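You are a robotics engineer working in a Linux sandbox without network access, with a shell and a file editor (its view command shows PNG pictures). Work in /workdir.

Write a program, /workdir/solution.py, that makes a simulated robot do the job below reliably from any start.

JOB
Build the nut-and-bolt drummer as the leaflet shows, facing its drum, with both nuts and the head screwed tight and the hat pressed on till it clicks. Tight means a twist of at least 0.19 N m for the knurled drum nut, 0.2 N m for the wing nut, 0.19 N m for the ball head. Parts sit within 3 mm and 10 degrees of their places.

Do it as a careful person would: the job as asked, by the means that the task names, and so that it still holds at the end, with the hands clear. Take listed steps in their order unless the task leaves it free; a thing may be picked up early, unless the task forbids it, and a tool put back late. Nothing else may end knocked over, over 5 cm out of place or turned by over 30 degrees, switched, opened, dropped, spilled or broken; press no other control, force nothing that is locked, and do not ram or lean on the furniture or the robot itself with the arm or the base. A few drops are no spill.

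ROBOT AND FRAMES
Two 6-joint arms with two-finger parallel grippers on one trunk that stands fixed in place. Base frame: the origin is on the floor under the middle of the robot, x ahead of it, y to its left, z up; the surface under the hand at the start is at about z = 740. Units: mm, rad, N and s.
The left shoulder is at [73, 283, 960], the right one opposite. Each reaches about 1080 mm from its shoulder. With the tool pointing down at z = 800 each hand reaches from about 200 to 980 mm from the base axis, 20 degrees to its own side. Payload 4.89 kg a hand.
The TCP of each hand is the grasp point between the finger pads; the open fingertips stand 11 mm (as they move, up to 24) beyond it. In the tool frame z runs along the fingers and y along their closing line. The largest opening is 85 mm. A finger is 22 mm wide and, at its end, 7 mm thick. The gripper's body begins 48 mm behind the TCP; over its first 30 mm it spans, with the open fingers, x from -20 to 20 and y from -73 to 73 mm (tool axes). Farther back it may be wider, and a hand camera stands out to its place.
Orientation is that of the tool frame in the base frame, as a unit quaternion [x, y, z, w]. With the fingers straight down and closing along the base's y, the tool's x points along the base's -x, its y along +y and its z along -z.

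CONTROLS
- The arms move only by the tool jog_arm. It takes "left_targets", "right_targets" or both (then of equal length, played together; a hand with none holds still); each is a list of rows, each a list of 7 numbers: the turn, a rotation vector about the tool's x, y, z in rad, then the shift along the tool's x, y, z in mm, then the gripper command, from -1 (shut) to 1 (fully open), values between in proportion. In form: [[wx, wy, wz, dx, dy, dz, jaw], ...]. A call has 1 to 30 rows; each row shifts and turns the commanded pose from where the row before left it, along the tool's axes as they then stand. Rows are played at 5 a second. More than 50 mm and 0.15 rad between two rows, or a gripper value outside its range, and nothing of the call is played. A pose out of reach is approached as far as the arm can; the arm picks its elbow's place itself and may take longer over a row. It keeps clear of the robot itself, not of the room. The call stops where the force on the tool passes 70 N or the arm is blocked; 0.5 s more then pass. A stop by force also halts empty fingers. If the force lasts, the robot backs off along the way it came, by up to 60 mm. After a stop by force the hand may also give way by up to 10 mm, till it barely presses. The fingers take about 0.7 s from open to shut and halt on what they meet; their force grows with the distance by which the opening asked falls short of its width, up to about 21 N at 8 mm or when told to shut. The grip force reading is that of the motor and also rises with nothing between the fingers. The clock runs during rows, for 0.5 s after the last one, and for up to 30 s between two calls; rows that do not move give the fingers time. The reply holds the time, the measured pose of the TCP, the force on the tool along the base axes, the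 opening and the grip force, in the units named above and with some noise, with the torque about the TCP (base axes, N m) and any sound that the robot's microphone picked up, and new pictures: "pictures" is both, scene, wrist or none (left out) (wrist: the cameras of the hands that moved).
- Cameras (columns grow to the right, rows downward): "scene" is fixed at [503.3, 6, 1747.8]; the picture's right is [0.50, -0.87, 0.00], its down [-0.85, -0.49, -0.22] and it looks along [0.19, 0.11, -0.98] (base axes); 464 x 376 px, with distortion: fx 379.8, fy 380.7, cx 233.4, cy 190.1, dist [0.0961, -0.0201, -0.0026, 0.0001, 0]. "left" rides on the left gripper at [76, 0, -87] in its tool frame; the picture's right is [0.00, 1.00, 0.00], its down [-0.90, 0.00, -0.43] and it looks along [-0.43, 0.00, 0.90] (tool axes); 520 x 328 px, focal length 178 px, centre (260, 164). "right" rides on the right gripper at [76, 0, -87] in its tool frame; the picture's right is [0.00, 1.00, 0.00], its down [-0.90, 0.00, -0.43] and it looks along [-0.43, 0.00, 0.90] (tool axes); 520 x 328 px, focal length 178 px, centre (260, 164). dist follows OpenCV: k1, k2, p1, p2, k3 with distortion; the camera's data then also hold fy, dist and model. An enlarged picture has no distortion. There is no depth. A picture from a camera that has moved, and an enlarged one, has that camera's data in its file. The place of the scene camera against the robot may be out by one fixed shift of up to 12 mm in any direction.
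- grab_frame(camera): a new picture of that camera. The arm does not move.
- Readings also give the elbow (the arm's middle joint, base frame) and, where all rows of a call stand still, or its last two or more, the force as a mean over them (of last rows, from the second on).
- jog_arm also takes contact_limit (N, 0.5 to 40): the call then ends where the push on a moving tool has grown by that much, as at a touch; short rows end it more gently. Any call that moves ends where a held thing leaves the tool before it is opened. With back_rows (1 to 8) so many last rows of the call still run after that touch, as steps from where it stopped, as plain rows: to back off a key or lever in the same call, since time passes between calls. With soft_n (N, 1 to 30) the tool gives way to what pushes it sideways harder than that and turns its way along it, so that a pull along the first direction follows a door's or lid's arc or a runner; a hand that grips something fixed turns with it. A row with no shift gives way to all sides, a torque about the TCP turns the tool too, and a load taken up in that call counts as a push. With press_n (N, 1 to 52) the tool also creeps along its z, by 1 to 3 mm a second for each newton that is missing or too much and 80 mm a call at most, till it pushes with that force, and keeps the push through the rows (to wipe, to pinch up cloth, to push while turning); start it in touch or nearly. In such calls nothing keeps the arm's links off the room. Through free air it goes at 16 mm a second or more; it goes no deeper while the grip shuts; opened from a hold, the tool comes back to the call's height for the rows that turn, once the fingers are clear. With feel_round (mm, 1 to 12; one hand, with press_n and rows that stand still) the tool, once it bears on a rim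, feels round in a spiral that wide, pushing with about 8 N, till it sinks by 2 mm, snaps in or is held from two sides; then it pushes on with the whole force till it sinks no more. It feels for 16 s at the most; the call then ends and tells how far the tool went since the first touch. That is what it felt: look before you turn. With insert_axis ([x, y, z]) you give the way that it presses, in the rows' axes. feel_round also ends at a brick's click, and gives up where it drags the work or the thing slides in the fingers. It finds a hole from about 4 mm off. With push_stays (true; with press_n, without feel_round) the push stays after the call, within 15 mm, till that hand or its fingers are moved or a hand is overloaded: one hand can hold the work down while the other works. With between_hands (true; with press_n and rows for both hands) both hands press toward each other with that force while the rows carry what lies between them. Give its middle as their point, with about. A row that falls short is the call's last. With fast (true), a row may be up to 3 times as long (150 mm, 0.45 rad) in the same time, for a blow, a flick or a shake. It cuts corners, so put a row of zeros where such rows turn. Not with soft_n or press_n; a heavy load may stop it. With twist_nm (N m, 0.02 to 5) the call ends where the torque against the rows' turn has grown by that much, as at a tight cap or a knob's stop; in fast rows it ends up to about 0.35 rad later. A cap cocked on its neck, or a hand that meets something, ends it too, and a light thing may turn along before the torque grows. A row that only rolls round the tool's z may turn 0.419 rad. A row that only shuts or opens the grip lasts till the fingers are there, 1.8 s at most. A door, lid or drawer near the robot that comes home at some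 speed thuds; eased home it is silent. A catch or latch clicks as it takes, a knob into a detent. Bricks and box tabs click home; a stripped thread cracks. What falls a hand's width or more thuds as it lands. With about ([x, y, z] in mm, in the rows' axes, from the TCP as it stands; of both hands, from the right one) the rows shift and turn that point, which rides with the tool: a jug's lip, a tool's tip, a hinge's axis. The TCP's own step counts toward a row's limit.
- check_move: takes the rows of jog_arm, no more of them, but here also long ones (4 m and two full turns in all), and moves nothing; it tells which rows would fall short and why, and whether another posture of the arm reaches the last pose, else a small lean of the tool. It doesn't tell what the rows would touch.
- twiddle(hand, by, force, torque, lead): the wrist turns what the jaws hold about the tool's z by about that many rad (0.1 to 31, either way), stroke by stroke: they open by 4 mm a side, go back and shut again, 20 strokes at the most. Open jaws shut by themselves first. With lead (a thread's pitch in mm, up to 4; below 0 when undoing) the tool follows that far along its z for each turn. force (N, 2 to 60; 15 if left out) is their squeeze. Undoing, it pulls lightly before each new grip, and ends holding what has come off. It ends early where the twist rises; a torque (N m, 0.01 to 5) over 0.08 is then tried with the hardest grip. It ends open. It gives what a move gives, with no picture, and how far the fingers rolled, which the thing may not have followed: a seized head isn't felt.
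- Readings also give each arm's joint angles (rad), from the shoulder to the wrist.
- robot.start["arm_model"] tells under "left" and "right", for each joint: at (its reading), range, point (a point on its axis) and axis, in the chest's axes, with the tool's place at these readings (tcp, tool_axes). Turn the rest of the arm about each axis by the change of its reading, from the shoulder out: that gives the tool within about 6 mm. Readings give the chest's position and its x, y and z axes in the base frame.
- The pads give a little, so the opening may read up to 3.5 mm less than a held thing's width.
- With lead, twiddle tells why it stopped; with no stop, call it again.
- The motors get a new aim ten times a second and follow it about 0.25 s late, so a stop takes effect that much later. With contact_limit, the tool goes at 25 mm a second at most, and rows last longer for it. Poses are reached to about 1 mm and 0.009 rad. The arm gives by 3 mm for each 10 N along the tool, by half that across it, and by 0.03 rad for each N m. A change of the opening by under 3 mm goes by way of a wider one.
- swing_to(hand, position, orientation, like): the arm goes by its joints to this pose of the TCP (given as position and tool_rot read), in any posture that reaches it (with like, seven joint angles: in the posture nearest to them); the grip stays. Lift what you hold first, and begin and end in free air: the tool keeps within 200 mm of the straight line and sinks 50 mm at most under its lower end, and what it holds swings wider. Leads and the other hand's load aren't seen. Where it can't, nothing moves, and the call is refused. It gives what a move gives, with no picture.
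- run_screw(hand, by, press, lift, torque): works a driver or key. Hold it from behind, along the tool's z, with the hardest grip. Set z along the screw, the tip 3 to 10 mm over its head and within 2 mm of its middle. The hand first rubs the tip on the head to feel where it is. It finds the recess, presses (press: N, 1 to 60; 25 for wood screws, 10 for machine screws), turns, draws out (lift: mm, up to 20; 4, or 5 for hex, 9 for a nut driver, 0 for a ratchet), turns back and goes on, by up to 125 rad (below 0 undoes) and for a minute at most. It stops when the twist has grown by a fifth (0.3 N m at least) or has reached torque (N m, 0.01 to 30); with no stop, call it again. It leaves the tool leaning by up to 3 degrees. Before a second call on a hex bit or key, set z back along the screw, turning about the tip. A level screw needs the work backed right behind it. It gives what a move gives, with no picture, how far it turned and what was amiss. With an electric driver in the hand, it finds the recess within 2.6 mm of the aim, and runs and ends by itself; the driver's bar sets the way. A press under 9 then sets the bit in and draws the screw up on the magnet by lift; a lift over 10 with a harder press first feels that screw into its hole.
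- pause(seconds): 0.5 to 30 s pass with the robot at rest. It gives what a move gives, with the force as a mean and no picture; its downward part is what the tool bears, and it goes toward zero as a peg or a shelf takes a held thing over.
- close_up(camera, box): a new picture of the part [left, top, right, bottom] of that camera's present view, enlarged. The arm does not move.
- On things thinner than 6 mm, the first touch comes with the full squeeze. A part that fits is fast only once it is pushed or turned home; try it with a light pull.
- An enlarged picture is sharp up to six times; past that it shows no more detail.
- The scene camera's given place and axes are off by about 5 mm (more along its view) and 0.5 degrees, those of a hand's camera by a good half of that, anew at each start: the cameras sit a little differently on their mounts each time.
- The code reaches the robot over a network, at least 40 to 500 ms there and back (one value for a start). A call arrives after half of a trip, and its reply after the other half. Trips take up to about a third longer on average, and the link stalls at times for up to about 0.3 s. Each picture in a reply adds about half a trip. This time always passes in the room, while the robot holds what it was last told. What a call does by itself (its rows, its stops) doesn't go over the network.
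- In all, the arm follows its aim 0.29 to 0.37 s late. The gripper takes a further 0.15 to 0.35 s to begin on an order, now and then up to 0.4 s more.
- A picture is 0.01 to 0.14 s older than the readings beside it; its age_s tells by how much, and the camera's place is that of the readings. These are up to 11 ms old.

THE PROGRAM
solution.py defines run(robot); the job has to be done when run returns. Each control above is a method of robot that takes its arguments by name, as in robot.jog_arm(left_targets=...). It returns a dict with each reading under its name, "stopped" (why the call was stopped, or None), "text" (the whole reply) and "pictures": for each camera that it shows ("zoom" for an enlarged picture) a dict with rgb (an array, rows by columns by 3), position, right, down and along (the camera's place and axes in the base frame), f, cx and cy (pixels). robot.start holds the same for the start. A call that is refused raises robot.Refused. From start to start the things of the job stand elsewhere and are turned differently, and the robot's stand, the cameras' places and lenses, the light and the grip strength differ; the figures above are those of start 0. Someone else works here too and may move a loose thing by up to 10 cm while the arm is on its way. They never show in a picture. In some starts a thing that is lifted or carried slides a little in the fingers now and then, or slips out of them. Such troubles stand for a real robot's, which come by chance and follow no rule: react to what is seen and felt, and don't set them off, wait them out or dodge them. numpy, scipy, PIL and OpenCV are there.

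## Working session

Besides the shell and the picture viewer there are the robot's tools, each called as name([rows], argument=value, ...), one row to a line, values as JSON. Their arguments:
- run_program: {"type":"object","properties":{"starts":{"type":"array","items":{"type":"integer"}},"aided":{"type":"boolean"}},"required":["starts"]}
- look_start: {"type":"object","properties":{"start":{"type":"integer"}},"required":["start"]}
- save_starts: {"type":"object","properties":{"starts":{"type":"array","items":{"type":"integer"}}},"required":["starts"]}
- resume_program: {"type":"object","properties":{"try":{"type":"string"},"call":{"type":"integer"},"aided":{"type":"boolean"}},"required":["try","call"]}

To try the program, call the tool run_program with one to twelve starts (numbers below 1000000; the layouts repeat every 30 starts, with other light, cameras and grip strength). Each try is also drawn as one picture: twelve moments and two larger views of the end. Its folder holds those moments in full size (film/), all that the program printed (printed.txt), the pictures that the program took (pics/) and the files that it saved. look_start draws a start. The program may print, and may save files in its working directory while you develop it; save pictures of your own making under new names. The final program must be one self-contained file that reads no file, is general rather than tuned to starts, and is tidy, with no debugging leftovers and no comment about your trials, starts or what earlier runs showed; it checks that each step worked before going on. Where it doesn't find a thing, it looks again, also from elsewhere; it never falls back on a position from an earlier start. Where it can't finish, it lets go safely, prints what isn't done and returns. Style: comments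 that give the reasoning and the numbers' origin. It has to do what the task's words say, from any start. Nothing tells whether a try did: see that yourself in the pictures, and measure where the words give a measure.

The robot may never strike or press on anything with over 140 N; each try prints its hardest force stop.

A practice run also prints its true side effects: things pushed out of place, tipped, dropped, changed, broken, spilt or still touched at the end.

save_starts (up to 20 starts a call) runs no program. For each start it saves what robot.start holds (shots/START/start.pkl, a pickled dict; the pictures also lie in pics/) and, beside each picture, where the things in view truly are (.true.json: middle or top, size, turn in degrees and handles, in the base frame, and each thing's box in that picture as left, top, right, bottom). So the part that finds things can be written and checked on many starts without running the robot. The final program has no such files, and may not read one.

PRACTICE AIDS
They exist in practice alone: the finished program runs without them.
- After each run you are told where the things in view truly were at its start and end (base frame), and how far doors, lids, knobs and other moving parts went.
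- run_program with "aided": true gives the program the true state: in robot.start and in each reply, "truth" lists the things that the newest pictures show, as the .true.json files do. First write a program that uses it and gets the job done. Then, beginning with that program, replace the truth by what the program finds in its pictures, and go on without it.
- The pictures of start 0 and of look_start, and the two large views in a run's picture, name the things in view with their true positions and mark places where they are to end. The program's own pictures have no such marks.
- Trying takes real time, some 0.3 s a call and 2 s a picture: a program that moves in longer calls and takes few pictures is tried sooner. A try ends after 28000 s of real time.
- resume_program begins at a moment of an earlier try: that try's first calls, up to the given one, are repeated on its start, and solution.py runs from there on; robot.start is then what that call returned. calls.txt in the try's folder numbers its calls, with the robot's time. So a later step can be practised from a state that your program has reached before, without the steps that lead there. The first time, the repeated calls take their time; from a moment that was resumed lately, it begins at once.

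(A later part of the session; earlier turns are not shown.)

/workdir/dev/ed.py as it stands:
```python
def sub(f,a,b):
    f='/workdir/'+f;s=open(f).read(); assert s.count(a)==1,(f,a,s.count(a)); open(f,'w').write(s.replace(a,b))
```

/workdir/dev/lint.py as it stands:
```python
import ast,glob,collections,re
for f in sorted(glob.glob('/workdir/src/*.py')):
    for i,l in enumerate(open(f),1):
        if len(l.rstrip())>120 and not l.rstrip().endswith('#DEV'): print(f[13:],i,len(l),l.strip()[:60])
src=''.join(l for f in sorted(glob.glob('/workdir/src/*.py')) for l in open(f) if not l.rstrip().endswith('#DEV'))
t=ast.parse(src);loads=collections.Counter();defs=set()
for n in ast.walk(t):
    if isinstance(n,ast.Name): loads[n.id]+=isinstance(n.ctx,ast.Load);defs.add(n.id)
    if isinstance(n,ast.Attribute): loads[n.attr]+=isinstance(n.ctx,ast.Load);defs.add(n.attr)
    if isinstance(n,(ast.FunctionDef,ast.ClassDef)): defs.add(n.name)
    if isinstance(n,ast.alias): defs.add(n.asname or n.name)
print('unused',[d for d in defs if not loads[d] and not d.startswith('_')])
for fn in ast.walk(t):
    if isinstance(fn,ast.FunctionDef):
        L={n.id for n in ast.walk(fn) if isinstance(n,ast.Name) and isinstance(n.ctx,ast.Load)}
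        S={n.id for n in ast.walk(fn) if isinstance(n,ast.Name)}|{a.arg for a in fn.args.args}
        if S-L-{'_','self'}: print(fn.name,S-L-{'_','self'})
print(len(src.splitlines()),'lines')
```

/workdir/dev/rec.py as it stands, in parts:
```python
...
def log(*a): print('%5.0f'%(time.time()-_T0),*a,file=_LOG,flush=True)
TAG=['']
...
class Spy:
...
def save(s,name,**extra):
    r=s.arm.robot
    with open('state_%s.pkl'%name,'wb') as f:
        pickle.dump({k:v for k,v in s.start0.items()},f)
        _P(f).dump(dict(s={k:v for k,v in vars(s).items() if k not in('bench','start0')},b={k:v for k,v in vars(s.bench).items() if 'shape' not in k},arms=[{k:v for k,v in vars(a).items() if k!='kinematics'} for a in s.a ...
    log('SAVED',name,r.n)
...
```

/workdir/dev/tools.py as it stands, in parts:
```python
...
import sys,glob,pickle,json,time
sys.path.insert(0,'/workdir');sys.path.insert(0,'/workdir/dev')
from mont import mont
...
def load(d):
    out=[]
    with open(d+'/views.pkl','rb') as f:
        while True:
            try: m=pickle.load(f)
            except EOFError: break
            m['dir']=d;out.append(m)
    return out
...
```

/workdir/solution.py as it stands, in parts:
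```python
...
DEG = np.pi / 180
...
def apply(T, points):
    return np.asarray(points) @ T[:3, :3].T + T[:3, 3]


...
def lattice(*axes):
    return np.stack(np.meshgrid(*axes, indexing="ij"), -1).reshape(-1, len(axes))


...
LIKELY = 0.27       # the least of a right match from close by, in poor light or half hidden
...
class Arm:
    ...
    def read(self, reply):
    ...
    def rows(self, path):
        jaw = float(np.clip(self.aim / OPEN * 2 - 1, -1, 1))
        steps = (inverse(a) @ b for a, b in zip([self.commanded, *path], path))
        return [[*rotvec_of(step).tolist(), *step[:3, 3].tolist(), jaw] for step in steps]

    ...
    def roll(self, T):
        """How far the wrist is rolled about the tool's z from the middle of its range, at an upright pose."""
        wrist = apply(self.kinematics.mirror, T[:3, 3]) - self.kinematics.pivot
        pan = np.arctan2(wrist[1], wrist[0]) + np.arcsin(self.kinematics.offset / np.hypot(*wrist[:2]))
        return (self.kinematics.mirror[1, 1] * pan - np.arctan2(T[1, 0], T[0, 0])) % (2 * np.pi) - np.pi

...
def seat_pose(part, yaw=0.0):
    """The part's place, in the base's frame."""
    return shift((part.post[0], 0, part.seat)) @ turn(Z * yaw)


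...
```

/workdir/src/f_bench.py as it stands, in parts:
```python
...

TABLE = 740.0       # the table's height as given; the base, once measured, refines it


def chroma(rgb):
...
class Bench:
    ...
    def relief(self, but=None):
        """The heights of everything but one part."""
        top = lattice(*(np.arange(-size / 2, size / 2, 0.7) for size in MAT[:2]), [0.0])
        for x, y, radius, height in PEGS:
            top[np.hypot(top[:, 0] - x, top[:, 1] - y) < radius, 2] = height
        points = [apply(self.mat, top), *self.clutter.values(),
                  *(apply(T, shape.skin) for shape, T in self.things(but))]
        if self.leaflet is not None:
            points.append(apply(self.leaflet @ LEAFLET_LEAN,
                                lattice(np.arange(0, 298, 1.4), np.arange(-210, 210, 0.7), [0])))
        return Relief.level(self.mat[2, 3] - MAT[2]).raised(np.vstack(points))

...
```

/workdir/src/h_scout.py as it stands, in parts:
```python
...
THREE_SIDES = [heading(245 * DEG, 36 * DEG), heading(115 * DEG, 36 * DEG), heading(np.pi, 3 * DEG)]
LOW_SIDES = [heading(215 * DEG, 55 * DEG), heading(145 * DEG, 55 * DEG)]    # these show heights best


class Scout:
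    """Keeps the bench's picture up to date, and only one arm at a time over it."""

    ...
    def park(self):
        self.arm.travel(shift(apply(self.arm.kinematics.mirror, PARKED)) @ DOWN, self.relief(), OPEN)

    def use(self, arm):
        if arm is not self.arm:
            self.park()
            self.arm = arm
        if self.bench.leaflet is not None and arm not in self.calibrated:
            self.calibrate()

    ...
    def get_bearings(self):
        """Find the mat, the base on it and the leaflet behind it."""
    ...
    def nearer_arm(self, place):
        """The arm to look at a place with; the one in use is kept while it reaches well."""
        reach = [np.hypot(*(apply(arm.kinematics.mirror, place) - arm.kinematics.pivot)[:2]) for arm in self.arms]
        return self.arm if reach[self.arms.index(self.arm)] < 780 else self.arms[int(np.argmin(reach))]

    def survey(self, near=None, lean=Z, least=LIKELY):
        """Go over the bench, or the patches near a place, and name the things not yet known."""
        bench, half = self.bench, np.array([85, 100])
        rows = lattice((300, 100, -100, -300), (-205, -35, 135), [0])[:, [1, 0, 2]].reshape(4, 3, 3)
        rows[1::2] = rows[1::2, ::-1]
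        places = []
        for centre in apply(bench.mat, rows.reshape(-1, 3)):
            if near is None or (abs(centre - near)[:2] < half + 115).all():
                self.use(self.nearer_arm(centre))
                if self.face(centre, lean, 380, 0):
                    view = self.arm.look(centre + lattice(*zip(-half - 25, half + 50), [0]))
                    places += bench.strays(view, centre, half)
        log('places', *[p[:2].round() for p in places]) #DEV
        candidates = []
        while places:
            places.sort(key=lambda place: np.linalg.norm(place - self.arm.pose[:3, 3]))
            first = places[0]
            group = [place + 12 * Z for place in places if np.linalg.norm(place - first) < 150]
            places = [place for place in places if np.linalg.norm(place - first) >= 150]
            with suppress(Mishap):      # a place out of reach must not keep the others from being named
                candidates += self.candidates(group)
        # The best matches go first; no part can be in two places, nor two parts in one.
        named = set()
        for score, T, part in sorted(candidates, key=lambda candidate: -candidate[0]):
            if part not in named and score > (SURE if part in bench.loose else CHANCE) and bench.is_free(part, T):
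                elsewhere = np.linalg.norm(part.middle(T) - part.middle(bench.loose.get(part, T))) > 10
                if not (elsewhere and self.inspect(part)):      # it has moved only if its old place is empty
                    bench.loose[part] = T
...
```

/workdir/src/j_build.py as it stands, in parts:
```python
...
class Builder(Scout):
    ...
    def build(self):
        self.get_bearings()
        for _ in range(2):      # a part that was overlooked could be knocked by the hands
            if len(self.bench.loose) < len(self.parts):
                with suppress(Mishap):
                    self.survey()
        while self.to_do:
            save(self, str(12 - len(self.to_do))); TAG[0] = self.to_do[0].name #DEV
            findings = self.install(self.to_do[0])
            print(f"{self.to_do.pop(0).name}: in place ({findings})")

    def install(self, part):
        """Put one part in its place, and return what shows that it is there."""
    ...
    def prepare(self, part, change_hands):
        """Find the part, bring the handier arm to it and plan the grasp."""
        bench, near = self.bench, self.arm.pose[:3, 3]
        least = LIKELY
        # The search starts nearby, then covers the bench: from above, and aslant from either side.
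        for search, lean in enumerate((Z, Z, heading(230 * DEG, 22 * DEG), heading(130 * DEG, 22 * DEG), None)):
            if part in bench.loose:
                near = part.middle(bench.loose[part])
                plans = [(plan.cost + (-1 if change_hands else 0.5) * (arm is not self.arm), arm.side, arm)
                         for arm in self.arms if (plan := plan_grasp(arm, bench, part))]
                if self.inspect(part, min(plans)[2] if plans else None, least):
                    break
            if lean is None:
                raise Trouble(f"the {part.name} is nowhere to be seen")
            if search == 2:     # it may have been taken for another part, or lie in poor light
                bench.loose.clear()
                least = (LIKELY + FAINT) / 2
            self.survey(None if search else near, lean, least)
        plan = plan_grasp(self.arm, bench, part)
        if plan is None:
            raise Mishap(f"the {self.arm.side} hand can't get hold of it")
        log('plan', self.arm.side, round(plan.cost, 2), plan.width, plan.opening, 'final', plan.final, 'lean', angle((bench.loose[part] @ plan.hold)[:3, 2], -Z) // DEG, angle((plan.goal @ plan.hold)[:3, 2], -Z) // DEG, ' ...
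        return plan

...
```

View /tmp/m.png

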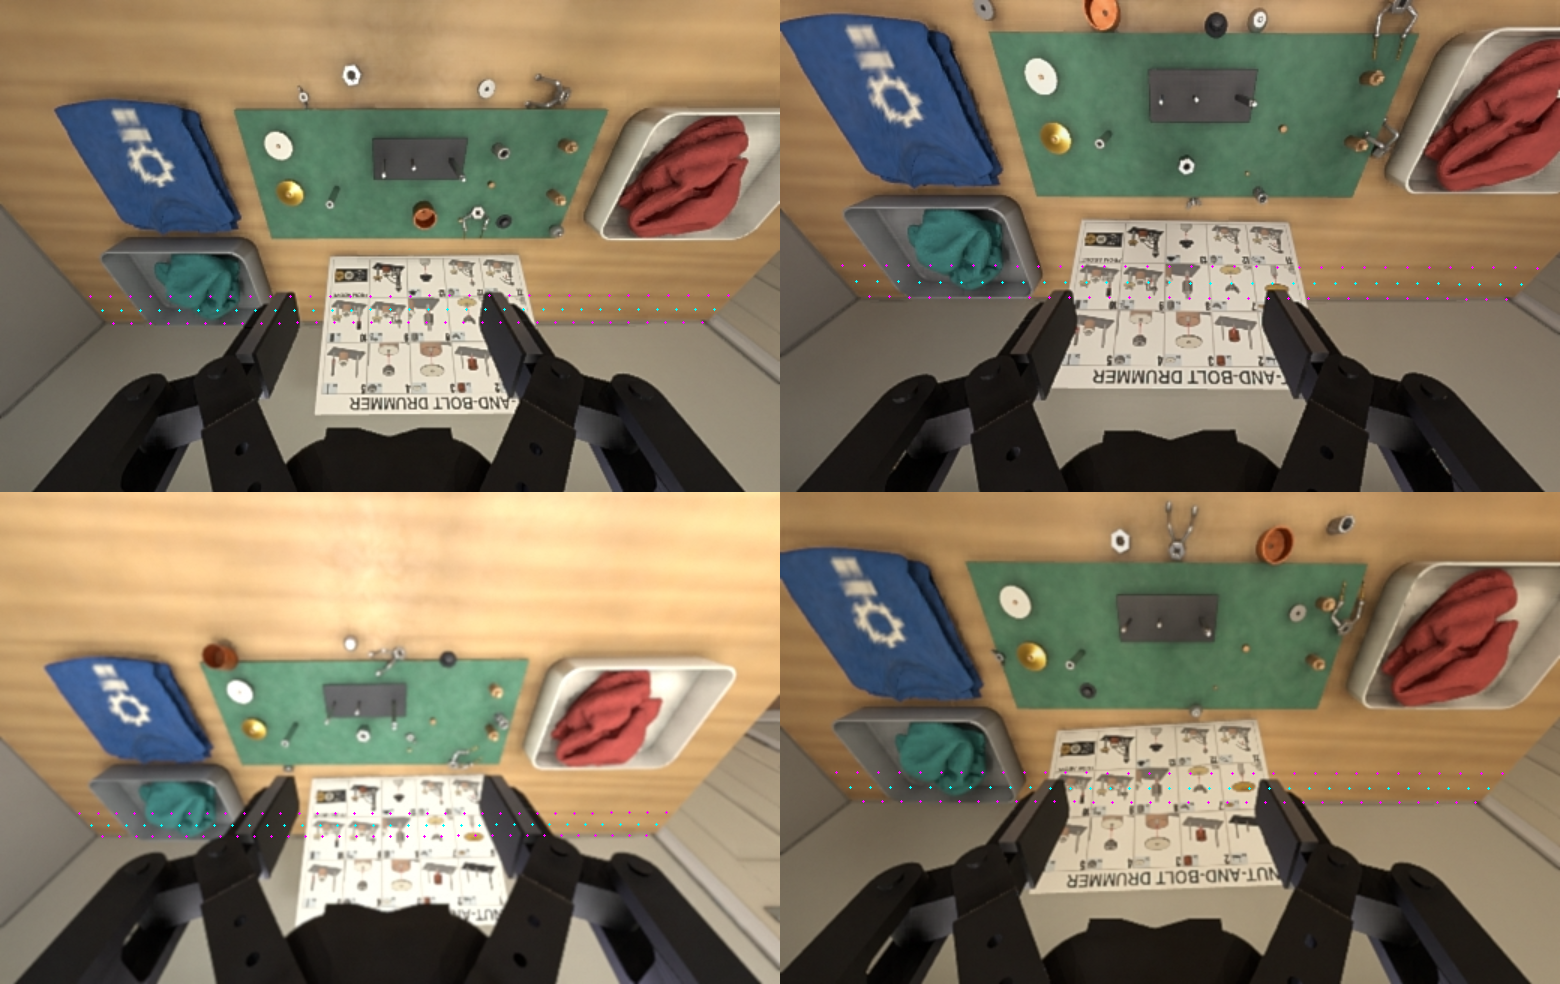

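save_starts(starts=[132])

```text
shots/132: start.pkl, pics/000_scene.true.json, pics/000_right.true.json, pics/000_left.true.json
```

```bash
cd /workdir && cat > /tmp/e4.py <<'E'
import sys;sys.path.insert(0,'/workdir/dev')
from ed import sub
sub('src/f_bench.py','''refines it
''','''refines it
WALL = 370.0        # mm behind the mat's middle: half the table's depth, less room for the window's frame
''')
sub('src/f_bench.py','''        points = [apply(self.mat, top), *self.clutter.values(),
''','''        wall = lattice((WALL, WALL + 1), np.arange(-800, 800, 0.7), [1000])
        points = [apply(self.mat, top), apply(self.mat, wall), *self.clutter.values(),
''')
sub('src/h_scout.py','''# these show heights best
''','''# these show heights best
# The middles of the rows of patches that are searched, along the mat's x: where the kit is laid out, and
# as far as a dropped part may roll. Each row takes in some of the mat's edge, to judge the wood's hue by.
CLOSE_ROWS, WIDE_ROWS = (-205, -35, 135), (-245, -85, 80, 240)
''')
sub('src/h_scout.py','def survey(self, near=None, lean=Z, least=LIKELY):','def survey(self, rows, near=None, lean=Z, least=LIKELY):')
sub('src/h_scout.py','''        rows = lattice((300, 100, -100, -300), (-205, -35, 135), [0])[:, [1, 0, 2]].reshape(4, 3, 3)
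        rows[1::2] = rows[1::2, ::-1]
        places = []
        for centre in apply(bench.mat, rows.reshape(-1, 3)):
            if near is None or (abs(centre - near)[:2] < half + 115).all():
                self.use(self.nearer_arm(centre))
''','''        patches = lattice((300, 100, -100, -300), rows, [0])[:, [1, 0, 2]].reshape(4, -1, 3)
        patches[1::2] = patches[1::2, ::-1]
        places = []
        for centre in apply(bench.mat, patches.reshape(-1, 3)):
            if near is not None and (abs(centre - near)[:2] > half + 115).any():
                continue
            with suppress(Mishap):      # a patch out of reach must not end the search
                self.use(self.nearer_arm(centre))
''')
sub('src/h_scout.py','''      # a place out of reach must not keep the others from being named''','''      # nor must a place''')
sub('src/j_build.py','self.survey()','self.survey(CLOSE_ROWS)')
sub('src/j_build.py','''            self.survey(None if search else near, lean, least)
''','''            if search == 0:
                self.survey(CLOSE_ROWS, near)
            else:
                self.survey(WIDE_ROWS, lean=lean, least=least)
''')
E
python3 /tmp/e4.py; cat > dev/x10.py <<'E'
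def run(robot):
    r=Spy(robot);r.start=pickle.load(open('/workdir/shots/132/start.pkl','rb'));s=Builder(r);s.start0=r.start
    for a in s.arms: a.read(robot.start);a.commanded=a.pose
    yaw={'wing nut':-21,'body spring':111}
    for p in s.parts[:10]: s.bench.built[p]=seat_pose(p,yaw.get(p.name,0)*DEG)
    try:
        s.get_bearings();s.survey(CLOSE_ROWS);save(s,'a')
        for p in s.parts[10:]: TAG[0]=p.name;print(p.name,s.install(p))
    except Exception: log(traceback.format_exc());print('FAILED')
    save(s,'end');s.park()
E
./build.sh; python3 dev/lint.py; ./build.sh dev/rec.py dev/x10.py; python3 - <<'E'
import glob
F=sorted(int(f.split('/')[-1].split('_')[0]) for f in glob.glob('/workdir/runs/044_start132/pics/*.json'))[3:]
C=[l.split() for l in open('/workdir/runs/044_start132/calls.txt')]
P=[c for c in C if c[3] in('close_up','grab_frame')]
print(len(F),len(P));n=int(P[F.index(906)][0]);print(*[' '.join(c) for c in C[n-1:n+10]],sep='\n')
E
```

```text
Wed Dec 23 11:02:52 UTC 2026
unused ['run']
2372 lines
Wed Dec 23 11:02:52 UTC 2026
451 451
848 1352.4 s close_up
849 1355.2 s jog_arm
850 1356.9 s jog_arm
851 1359.4 s jog_arm
852 1361.9 s jog_arm
853 1363.7 s jog_arm
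854 1365.2 s jog_arm
855 1367.2 s jog_arm
856 1369.7 s jog_arm
857 1370.0 s close_up
858 1372.7 s jog_arm
```

```bash
cd /workdir && ls && cat build.sh && ls bak src dev && wc -l src/*.py && diff -r src bak/src043
```

```text
__pycache__
bak
build.sh
cl.sh
dev
lg.sh
mont.py
pics
runs
shots
solution.py
src
start0
sum.sh
#!/bin/bash
# usage: build.sh [extra dev files]; no args = final program (lines ending in #DEV are dropped)
cd /workdir; if [ $# -gt 0 ]; then echo 'import os; os.environ["OPENBLAS_NUM_THREADS"]="1"' > solution.py; cat src/*.py "$@" >> solution.py; else cat src/*.py | grep -v '#DEV$' > solution.py; fi
python3 -m py_compile solution.py; date
bak:
final_032.py
final_040.py
final_043.py
src014
src016
src020
src025
src027
src030
src031
src032
src033
src040
src043

dev:
cams.pkl
cams7.pkl
collect.py
ed.py
id0.pkl
id1.pkl
lib0.py
lint.py
m2.py
m3.py
m_base.py
m_cal.py
m_parts.py
poses.pkl
rec.py
scores.py
sites.py
strokes.py
t.py
t_21.py
t_base.py
t_chk.py
t_clut.py
t_cym.py
t_end.py
t_false.py
t_false2.py
t_id.py
t_id2.py
t_k.py
t_l0.py
t_l1.py
t_mc.py
t_peg.py
t_plan.py
t_ref.py
t_rest.py
t_search.py
t_self.py
t_self2.py
t_self3.py
t_short.py
t_spr.py
t_spr2.py
t_spr3.py
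t_surv.py
t_w.py
t_wing.py
tools.py
truth.py
v1.py
x1.py
x10.py
x2.py
x3.py
x4.py
x5.py
x9.py

src:
a_geometry.py
b_shape.py
c_parts.py
d_vision.py
d_z_search.py
e_arm.py
f_bench.py
g_grasp.py
h_scout.py
i_handle.py
j_build.py
   110 src/a_geometry.py
   243 src/b_shape.py
   215 src/c_parts.py
   221 src/d_vision.py
   117 src/d_z_search.py
   388 src/e_arm.py
   162 src/f_bench.py
   240 src/g_grasp.py
   237 src/h_scout.py
   266 src/i_handle.py
   201 src/j_build.py
  2400 total
diff -r src/f_bench.py bak/src043/f_bench.py
8d7
< WALL = 370.0        # mm behind the mat's middle: half the table's depth, less room for the window's frame
79,80c78
<         wall = lattice((WALL, WALL + 1), np.arange(-800, 800, 0.7), [1000])
<         points = [apply(self.mat, top), apply(self.mat, wall), *self.clutter.values(),
---
>         points = [apply(self.mat, top), *self.clutter.values(),
diff -r src/h_scout.py bak/src043/h_scout.py
10,12d9
< # The middles of the rows of patches that are searched, along the mat's x: where the kit is laid out, and
< # as far as a dropped part may roll. Each row takes in some of the mat's edge, to judge the wood's hue by.
< CLOSE_ROWS, WIDE_ROWS = (-205, -35, 135), (-245, -85, 80, 240)
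128c125
<     def survey(self, rows, near=None, lean=Z, least=LIKELY):
---
>     def survey(self, near=None, lean=Z, least=LIKELY):
131,132c128,129
<         patches = lattice((300, 100, -100, -300), rows, [0])[:, [1, 0, 2]].reshape(4, -1, 3)
<         patches[1::2] = patches[1::2, ::-1]
---
>         rows = lattice((300, 100, -100, -300), (-205, -35, 135), [0])[:, [1, 0, 2]].reshape(4, 3, 3)
>         rows[1::2] = rows[1::2, ::-1]
134,137c131,132
<         for centre in apply(bench.mat, patches.reshape(-1, 3)):
<             if near is not None and (abs(centre - near)[:2] > half + 115).any():
<                 continue
<             with suppress(Mishap):      # a patch out of reach must not end the search
---
>         for centre in apply(bench.mat, rows.reshape(-1, 3)):
>             if near is None or (abs(centre - near)[:2] < half + 115).all():
149c144
<             with suppress(Mishap):      # nor must a place
---
>             with suppress(Mishap):      # a place out of reach must not keep the others from being named
diff -r src/j_build.py bak/src043/j_build.py
22c22
<                     self.survey(CLOSE_ROWS)
---
>                     self.survey()
62,65c62
<             if search == 0:
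<                 self.survey(CLOSE_ROWS, near)
<             else:
<                 self.survey(WIDE_ROWS, lean=lean, least=least)
---
>             self.survey(None if search else near, lean, least)
```

```bash
cd /workdir; cat dev/x10.py; cat dev/rec.py; cat lg.sh sum.sh
```

```text
def run(robot):
    r=Spy(robot);r.start=pickle.load(open('/workdir/shots/132/start.pkl','rb'));s=Builder(r);s.start0=r.start
    for a in s.arms: a.read(robot.start);a.commanded=a.pose
    yaw={'wing nut':-21,'body spring':111}
    for p in s.parts[:10]: s.bench.built[p]=seat_pose(p,yaw.get(p.name,0)*DEG)
    try:
        s.get_bearings();s.survey(CLOSE_ROWS);save(s,'a')
        for p in s.parts[10:]: TAG[0]=p.name;print(p.name,s.install(p))
    except Exception: log(traceback.format_exc());print('FAILED')
    save(s,'end');s.park()

# ---- dev recorder ----
import os, pickle, time, traceback
cv2.setNumThreads(1)
_LOG=open('log.txt','w'); _T0=time.time()
np.set_printoptions(precision=2,suppress=True,linewidth=200)
def log(*a): print('%5.0f'%(time.time()-_T0),*a,file=_LOG,flush=True)
TAG=['']
_look=Arm.look
def _rec(self,points=None,blockers=()):
    v=_look(self,points,blockers)
    f=sorted((x for x in os.listdir('pics') if x.endswith('.png')),key=lambda x:int(x.split('_')[0]))[-1]
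    v.file=f
    with open('views.pkl','ab') as o: pickle.dump(dict(file=f,tag=TAG[0],side=self.side,pose=self.pose,opening=self.opening,correction=self.correction,bias=self.bias),o)
    return v
Arm.look=_rec
class Spy:
    def __init__(s,robot): s._r=robot;s.start=robot.start;s.Refused=robot.Refused;s.n=0
    def __getattr__(s,name):
        f=getattr(s._r,name)
        def call(**k):
            s.n+=1;r=f(**k)
            if name in('close_up','grab_frame'): return r
            side=k.get('hand') or ('left' if 'left_targets' in k else 'right')
            o={a:b for a,b in k.items() if 'targets' not in a and a!='hand'}
            extra=r['text'].split('chest axes')[-1].split('\n',1)[1:] if 'chest axes' in r['text'] else [r['text']]
            g=lambda x:r.get(side+'_'+x)
            with open('calls.log','a') as F: print(s.n,'t',r.get('time'),name,side[0],len(k.get(side+'_targets',[])),o or '','p',g('position'),'o',g('opening'),g('finger_force'),'F',g('wrist_force'),'M',g('wrist_torque'),'q',g('joint angles'),' '.join(extra).replace('\n',' | '),file=F)
            with open('rows.pkl','ab') as F: pickle.dump((s.n,side,k,g('position'),g('tool_rot'),r['stopped'],' '.join(extra)),F)
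            return r
        return call
os.makedirs('fits',exist_ok=True)
def show(view,items):
    im=cv2.resize(view.rgb.astype(np.uint8),None,fx=2,fy=2,interpolation=cv2.INTER_CUBIC)
    for shape,T in items:
        for p in (view.outline(shape,T)[1]+.5)*2: cv2.circle(im,(int(p[0]),int(p[1])),1,(255,0,255),-1)
    cv2.imwrite('fits/'+view.file.split('_')[0]+'.jpg',im[...,::-1])
class _P(pickle.Pickler):
    def persistent_id(s,o):
        if isinstance(o,Spy): return ('robot',)
        if isinstance(o,Part): return ('part',o.name)
        if isinstance(o,Arm): return ('arm',o.side)
        if isinstance(o,Plan): return ('plan',vars(o))
def save(s,name,**extra):
    r=s.arm.robot
    with open('state_%s.pkl'%name,'wb') as f:
        pickle.dump({k:v for k,v in s.start0.items()},f)
        _P(f).dump(dict(s={k:v for k,v in vars(s).items() if k not in('bench','start0')},b={k:v for k,v in vars(s.bench).items() if 'shape' not in k},arms=[{k:v for k,v in vars(a).items() if k!='kinematics'} for a in s.arms],extra=extra,n=r.n))
    log('SAVED',name,r.n)
def fresh(robot):
    s=Builder(Spy(robot));s.start0=dict(robot.start);return s
def restore(robot,path):
    r=Spy(robot);f=open('/workdir/runs/'+path+'.pkl','rb');r.start=pickle.load(f);s=Builder(r);s.start0=r.start
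    class U(pickle.Unpickler):
        def persistent_load(u,i): return r if i[0]=='robot' else Plan(**i[1]) if i[0]=='plan' else next(p for p in s.parts if p.name==i[1]) if i[0]=='part' else s.arms[i[1]=='right']
    d=U(f).load();vars(s).update(d['s']);vars(s.bench).update(d['b']);r.n=d['n']
    for a,v in zip(s.arms,d['arms']):
        vars(a).update(v)
        if a.side+'_position' in robot.start: a.read(robot.start)
        if 'commanded' not in v: a.commanded=a.pose
    return s,d['extra']
def tru(s,*names):
    r=s.arm.robot.grab_frame(camera=s.arm.side)
    for t in r.get('truth') or []:
        if any(n in t['name'] for n in names): log('   TRUTH',{k:v for k,v in t.items() if k not in('box','size','boxes')})
#!/bin/bash
# lg.sh rundir [grep -v pattern]
grep -v -E "named|places${2:+|$2}" /workdir/runs/$1/log.txt | sed "s/'//g; s/name: //; s/TRUTH//; s/_zoom.png//; s/np.float64//g; s/\.0\b//g; s/  */ /g; s/stopped in row.*measured one/STOP/; s/centre: //; s/foot_top_z: //" | cut -c1-${W:-200}
#!/bin/bash
for r in /workdir/runs/$1_*; do echo "== $(basename $r) saved $(grep -c SAVED $r/log.txt) pecks $(grep -c peck $r/log.txt) $(tail -1 $r/printed.txt | cut -c1-150)"; grep -E "MISHAP|Trouble|Error|final False" $r/log.txt | cut -c1-130; done
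```

resume_program(try="044_start132", call=854)

```text
start 132: the program ran to its end; ended at 2028 s after 390 calls; force stops 0; side effects: none; picture: runs/046_start132/film.png
truly, at the start (base frame, mm): copper drum middle [746.0, 95.0, 769.0], turned 15.0 degrees; drum skin middle [620.0, -155.0, 764.0], turned -90.0 degrees; cymbal tube middle [700.0, -70.0, 786.0], turned -90.0 degrees; cymbal middle [705.0, -155.0, 765.0], turned -90.0 degrees; long stool nut middle [521.0, -26.0, 754.0], turned -113.0 degrees; leg piece middle [545.0, 278.0, 748.0], turned -98.0 degrees; body spring middle [627.0, 213.0, 770.0], turned 16.0 degrees; arm piece middle [773.0, 200.0, 757.0], turned 3.0 degrees; knurled drum nut middle [539.0, 178.0, 747.0], turned -93.0 degrees; wing nut middle [550.0, -105.0, 749.0], turned -167.0 degrees; ball head middle [785.0, 364.0, 767.0], turned -105.0 degrees; hat middle [771.0, 260.0, 758.0], turned 87.0 degrees; red t-shirt middle [687.0, 547.0, 779.0], its own corners (two of the hem, then the upper outer ends) [[713.0, 486.0, 745.0], [666.0, 537.0, 745.0], [699.0, 654.0, 745.0], [728.0, 571.0, 745.0]], the middle of its top edge [706.0, 562.0, 823.0], 17% lying open; white basket middle [675.0, 565.0, 770.0], turned -90.0 degrees; drummer base middle [645.0, 80.0, 804.0], turned -90.0 degrees; green work mat middle [690.0, 80.0, 767.0], turned -90.0 degrees
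truly, at the end (base frame, mm): copper drum middle [647.0, 66.0, 777.0], turned 59.0 degrees; drum skin middle [647.0, 66.0, 796.0], turned -46.0 degrees; cymbal tube middle [645.0, 19.0, 794.0], turned -31.0 degrees; cymbal middle [646.0, 18.0, 828.0], turned -91.0 degrees; long stool nut middle [648.0, 133.0, 773.0], turned -92.0 degrees; leg piece middle [648.0, 118.0, 780.0], turned -91.0 degrees; body spring middle [648.0, 133.0, 818.0], turned 20.0 degrees; arm piece middle [648.0, 111.0, 827.0], turned -92.0 degrees; knurled drum nut middle [647.0, 66.0, 805.0], turned -13.0 degrees; wing nut middle [646.0, 18.0, 840.0], turned -112.0 degrees; ball head middle [648.0, 133.0, 865.0], turned -82.0 degrees; hat middle [648.0, 133.0, 882.0], turned 89.0 degrees; red t-shirt middle [687.0, 547.0, 779.0], its own corners (two of the hem, then the upper outer ends) [[713.0, 486.0, 745.0], [666.0, 537.0, 745.0], [699.0, 654.0, 745.0], [728.0, 571.0, 745.0]], the middle of its top edge [706.0, 562.0, 823.0], 17% lying open; folded blue t-shirt middle [670.0, -378.0, 771.0], turned -89.0 degrees; white basket middle [675.0, 565.0, 770.0], turned -90.0 degrees; folded blue t-shirt middle [678.0, -373.0, 750.0], turned -91.0 degrees
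ball head +0.3 mm from its seat, tight at 0.29 N m
hat +1.1 mm from its seat, 0 degrees askew, clicked
```

```bash
cd /workdir && ./build.sh && cp solution.py bak/final_047.py && cp -r src bak/src047; cat runs/046_start132/printed.txt | tail; ./lg.sh 046_start132 | tail -60; python3 dev/lint.py
```

```text
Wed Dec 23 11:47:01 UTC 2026
ball head +0.3 mm from its seat, tight at 0.29 N m
hat +1.1 mm from its seat, 0 degrees askew, clicked
 1609 base [646.65 77.71 751. ] 0.5334115873558659
 1621 leaflet [861.73 105.22 740.08] [-0. 0.05 0.44] 0.6244236659038195
 1659 cal left [645.93 77.31 750.76] [ -0.38 0.31 -90.62] [ 0.9 -1.13 -2.95] [-0.03 -0.08 -0.12] 7 0.45470430864050937
 1670 leaflet [859.23 105.03 739.69] [-0.01 -0. 0.58] 0.6323300389136185
 1737 cal right [646.42 77.43 750.5 ] [ -0.54 0.17 -90.93] [ 2.87 0.49 -1.16] [-0.07 -0.07 -0.03] 7 0.39331302056049605
 1788 SAVED a 114
 1942 inspect ball head 0.34 [921.22 365.28 751.64] [-0.35 0.87 0.7 ] 130
 1946 plan left 8.49 27.493574842899534 37.493574842899534 final False lean 30 55 tip [ 5.45 2.26 15.97] goal [621.79 234.81 757.12]
 1953 last look 1115 0.69 [0.07 0.02 0.25]
 1968 held 1120 [0.48 0.57 0.54 0.52 0.51 0.52 0.42] tool shift [-0.49 -0.7 -0.29] turn [ 0. -0.16 -0.11]
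 1975 set down [-0.31 0.24 1.18] [-0.3 0.6 1.2]
 1999 inspect ball head 0.04 [608.97 228.95 768.09] [-0.08 -0.42 1.96] 60
 2043 inspect ball head 0.6 [589.23 233.57 763.18] [0.21 0.03 0.16] 129
 2046 plan left 7.21 25.56593362522314 35.56593362522314 final False lean 60 54 tip [3.24 0.43 9.27] goal [606.03 -91.85 752.56]
 2057 last look 1156 0.43 [-0.36 -0.65 -0.33]
 2077 held 1161 [0.68 0.68 0.65 0.62 0.14 0.04 0.07] tool shift [0.52 0.34 0.3 ] turn [ 0.03 0.4 -1.01]
 2085 set down [-0.9 -0.46 0.51] [0.9 0. 0.7]
 2103 inspect ball head 0.59 [604.72 -93.16 766.75] [-4.21 -1.95 -1.56] 0
 2104 plan left 1.33 26.9 36.9 final True lean 0 0 tip [0. 0. 5.55] goal [648.09 132.81 848.27]
 2109 last look 1175 0.68 [ 0.23 0.37 -0.05]
 2124 held 1180 [0.4 0.57 0.54 0.51 0.38 0.11 0.03] tool shift [0.18 0.89 0.27] turn [ 0.14 0.31 -0.03]
 2129 held 1182 [0.6 0.57 0.54 0.51 0.42 0.05 0.05] tool shift [-0.41 -0.08 -0.21] turn [ 0.05 0.23 -0. ]
 2131 base 1183 0 0.5 [-0.44 0.34] [-0.03]
 2141 hover 0 [-0.18 -0.26 10.82] [-0.17 0.09 0.02]
 2145 touch [0.4 0.47 8.52] [-0.5 -0.1 1.4]
 2165 first turn None [ 1.18 -0.19 4.32] [-3.3 -1.5 2.8]
 2172 pull 1.5 [1.11 0.39 4.42] [-1.9 -2.33 -2.16]
 2193 base 1203 0 0.42 [ 0.37 -0.03] [0.13]
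 2194 on post 1202 0.6 [ 0.35 -0.7 3.97] [-0.12 -0.09 9.69]
 2204 base 1212 0 0.39 [-0.35 0.15] [0.01]
 2225 stroke 5.59 3.08 False [ 0.05 0.04 -0.03] [-0.36 0.15] [-2. 0.2 3.9] -1.6
 2235 base 1219 0 0.46 [-0.32 0.09] [-0.05]
 2254 stroke 5.6 2.19 False [-0.02 -0.01 0.05] [-0.64 0.24] [-0.6 -0.4 2.2] -1.3
 2262 base 1226 0 0.45 [-0.27 0.02] [-0.03]
 2282 stroke 5.6 1.3 False [0.01 0.05 0.01] [-0.88 0.26] [-0.4 0.2 4. ] -1.5
 2293 base 1233 0 0.47 [0.13 0.06] [0.02]
 2333 stroke 5.6 0.41 False [ 0.23 -0.01 0.02] [-0.77 0.32] [-0.9 0.8 4. ] -0.9
 2344 base 1241 0 0.46 [ 0.23 -0.11] [-0.03]
 2361 stroke 1.04 0.24 True [ 0.03 0.01 -0.09] [-0.51 0.22] [-0.1 -0.7 1.8] -0.5
 2368 base 1248 0 0.46 [-0.06 -0.08] [-0.09]
 2389 stroke 0.35 0.19 True [-0.01 -0.03 -0.17] [-0.49 0.13] [ 1. 0.2 -0.1] -0.2
 2395 base 1256 0 0.47 [0.13 0.28] [-0.04]
 2403 stroke 0.03 0.18 True [-0.03 -0.03 -0.22] [-0.33 0.41] [-0.4 0.5 1.1] 0.1
 2420 base 1266 0 0.44 [ 0.77 -0.36] [-0.09]
 2420 on post 1265 0.52 [-0.2 -0.57 0.33] [ 0.89 -0.19 -9.24]
 2438 inspect hat 0.59 [771.48 260.24 758.91] [0.46 0.3 0.34] 0
 2438 plan left 0.96 18.6 28.6 final True lean 0 0 tip [0. 0. 3.03] goal [648.65 133.27 873.77]
 2444 last look 1281 0.66 [ 0.04 0.23 -0.12]
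 2461 held 1286 [0.62 0.59 0.53 0.52 0.49 0.09 0.06] tool shift [ 0.08 0.12 -0.11] turn [-0. 0.67 0.02]
 2466 held 1288 [0.6 0.58 0.53 0.51 0.41 0.12 0.04] tool shift [ 0.11 0.29 -0.14] turn [ 0. 0.34 -0.11]
 2469 base 1289 0 0.56 [0.61 0.57] [0.01]
 2488 hover 0 [ 0.12 -0.22 7.47] [ 0.1 -0.04 0.05]
 2502 press 15 [ 0.31 -1.12 1.26] [-1.8 1. 0.9] True
 2520 base 1303 0 0.48 [-0.27 -0.47] [-0.03]
 2520 on post 1302 0.65 [ 0.21 -0.78 1.07] [-0.15 0.38 0.99]
 2521 SAVED end 389
unused ['run']
2372 lines
```

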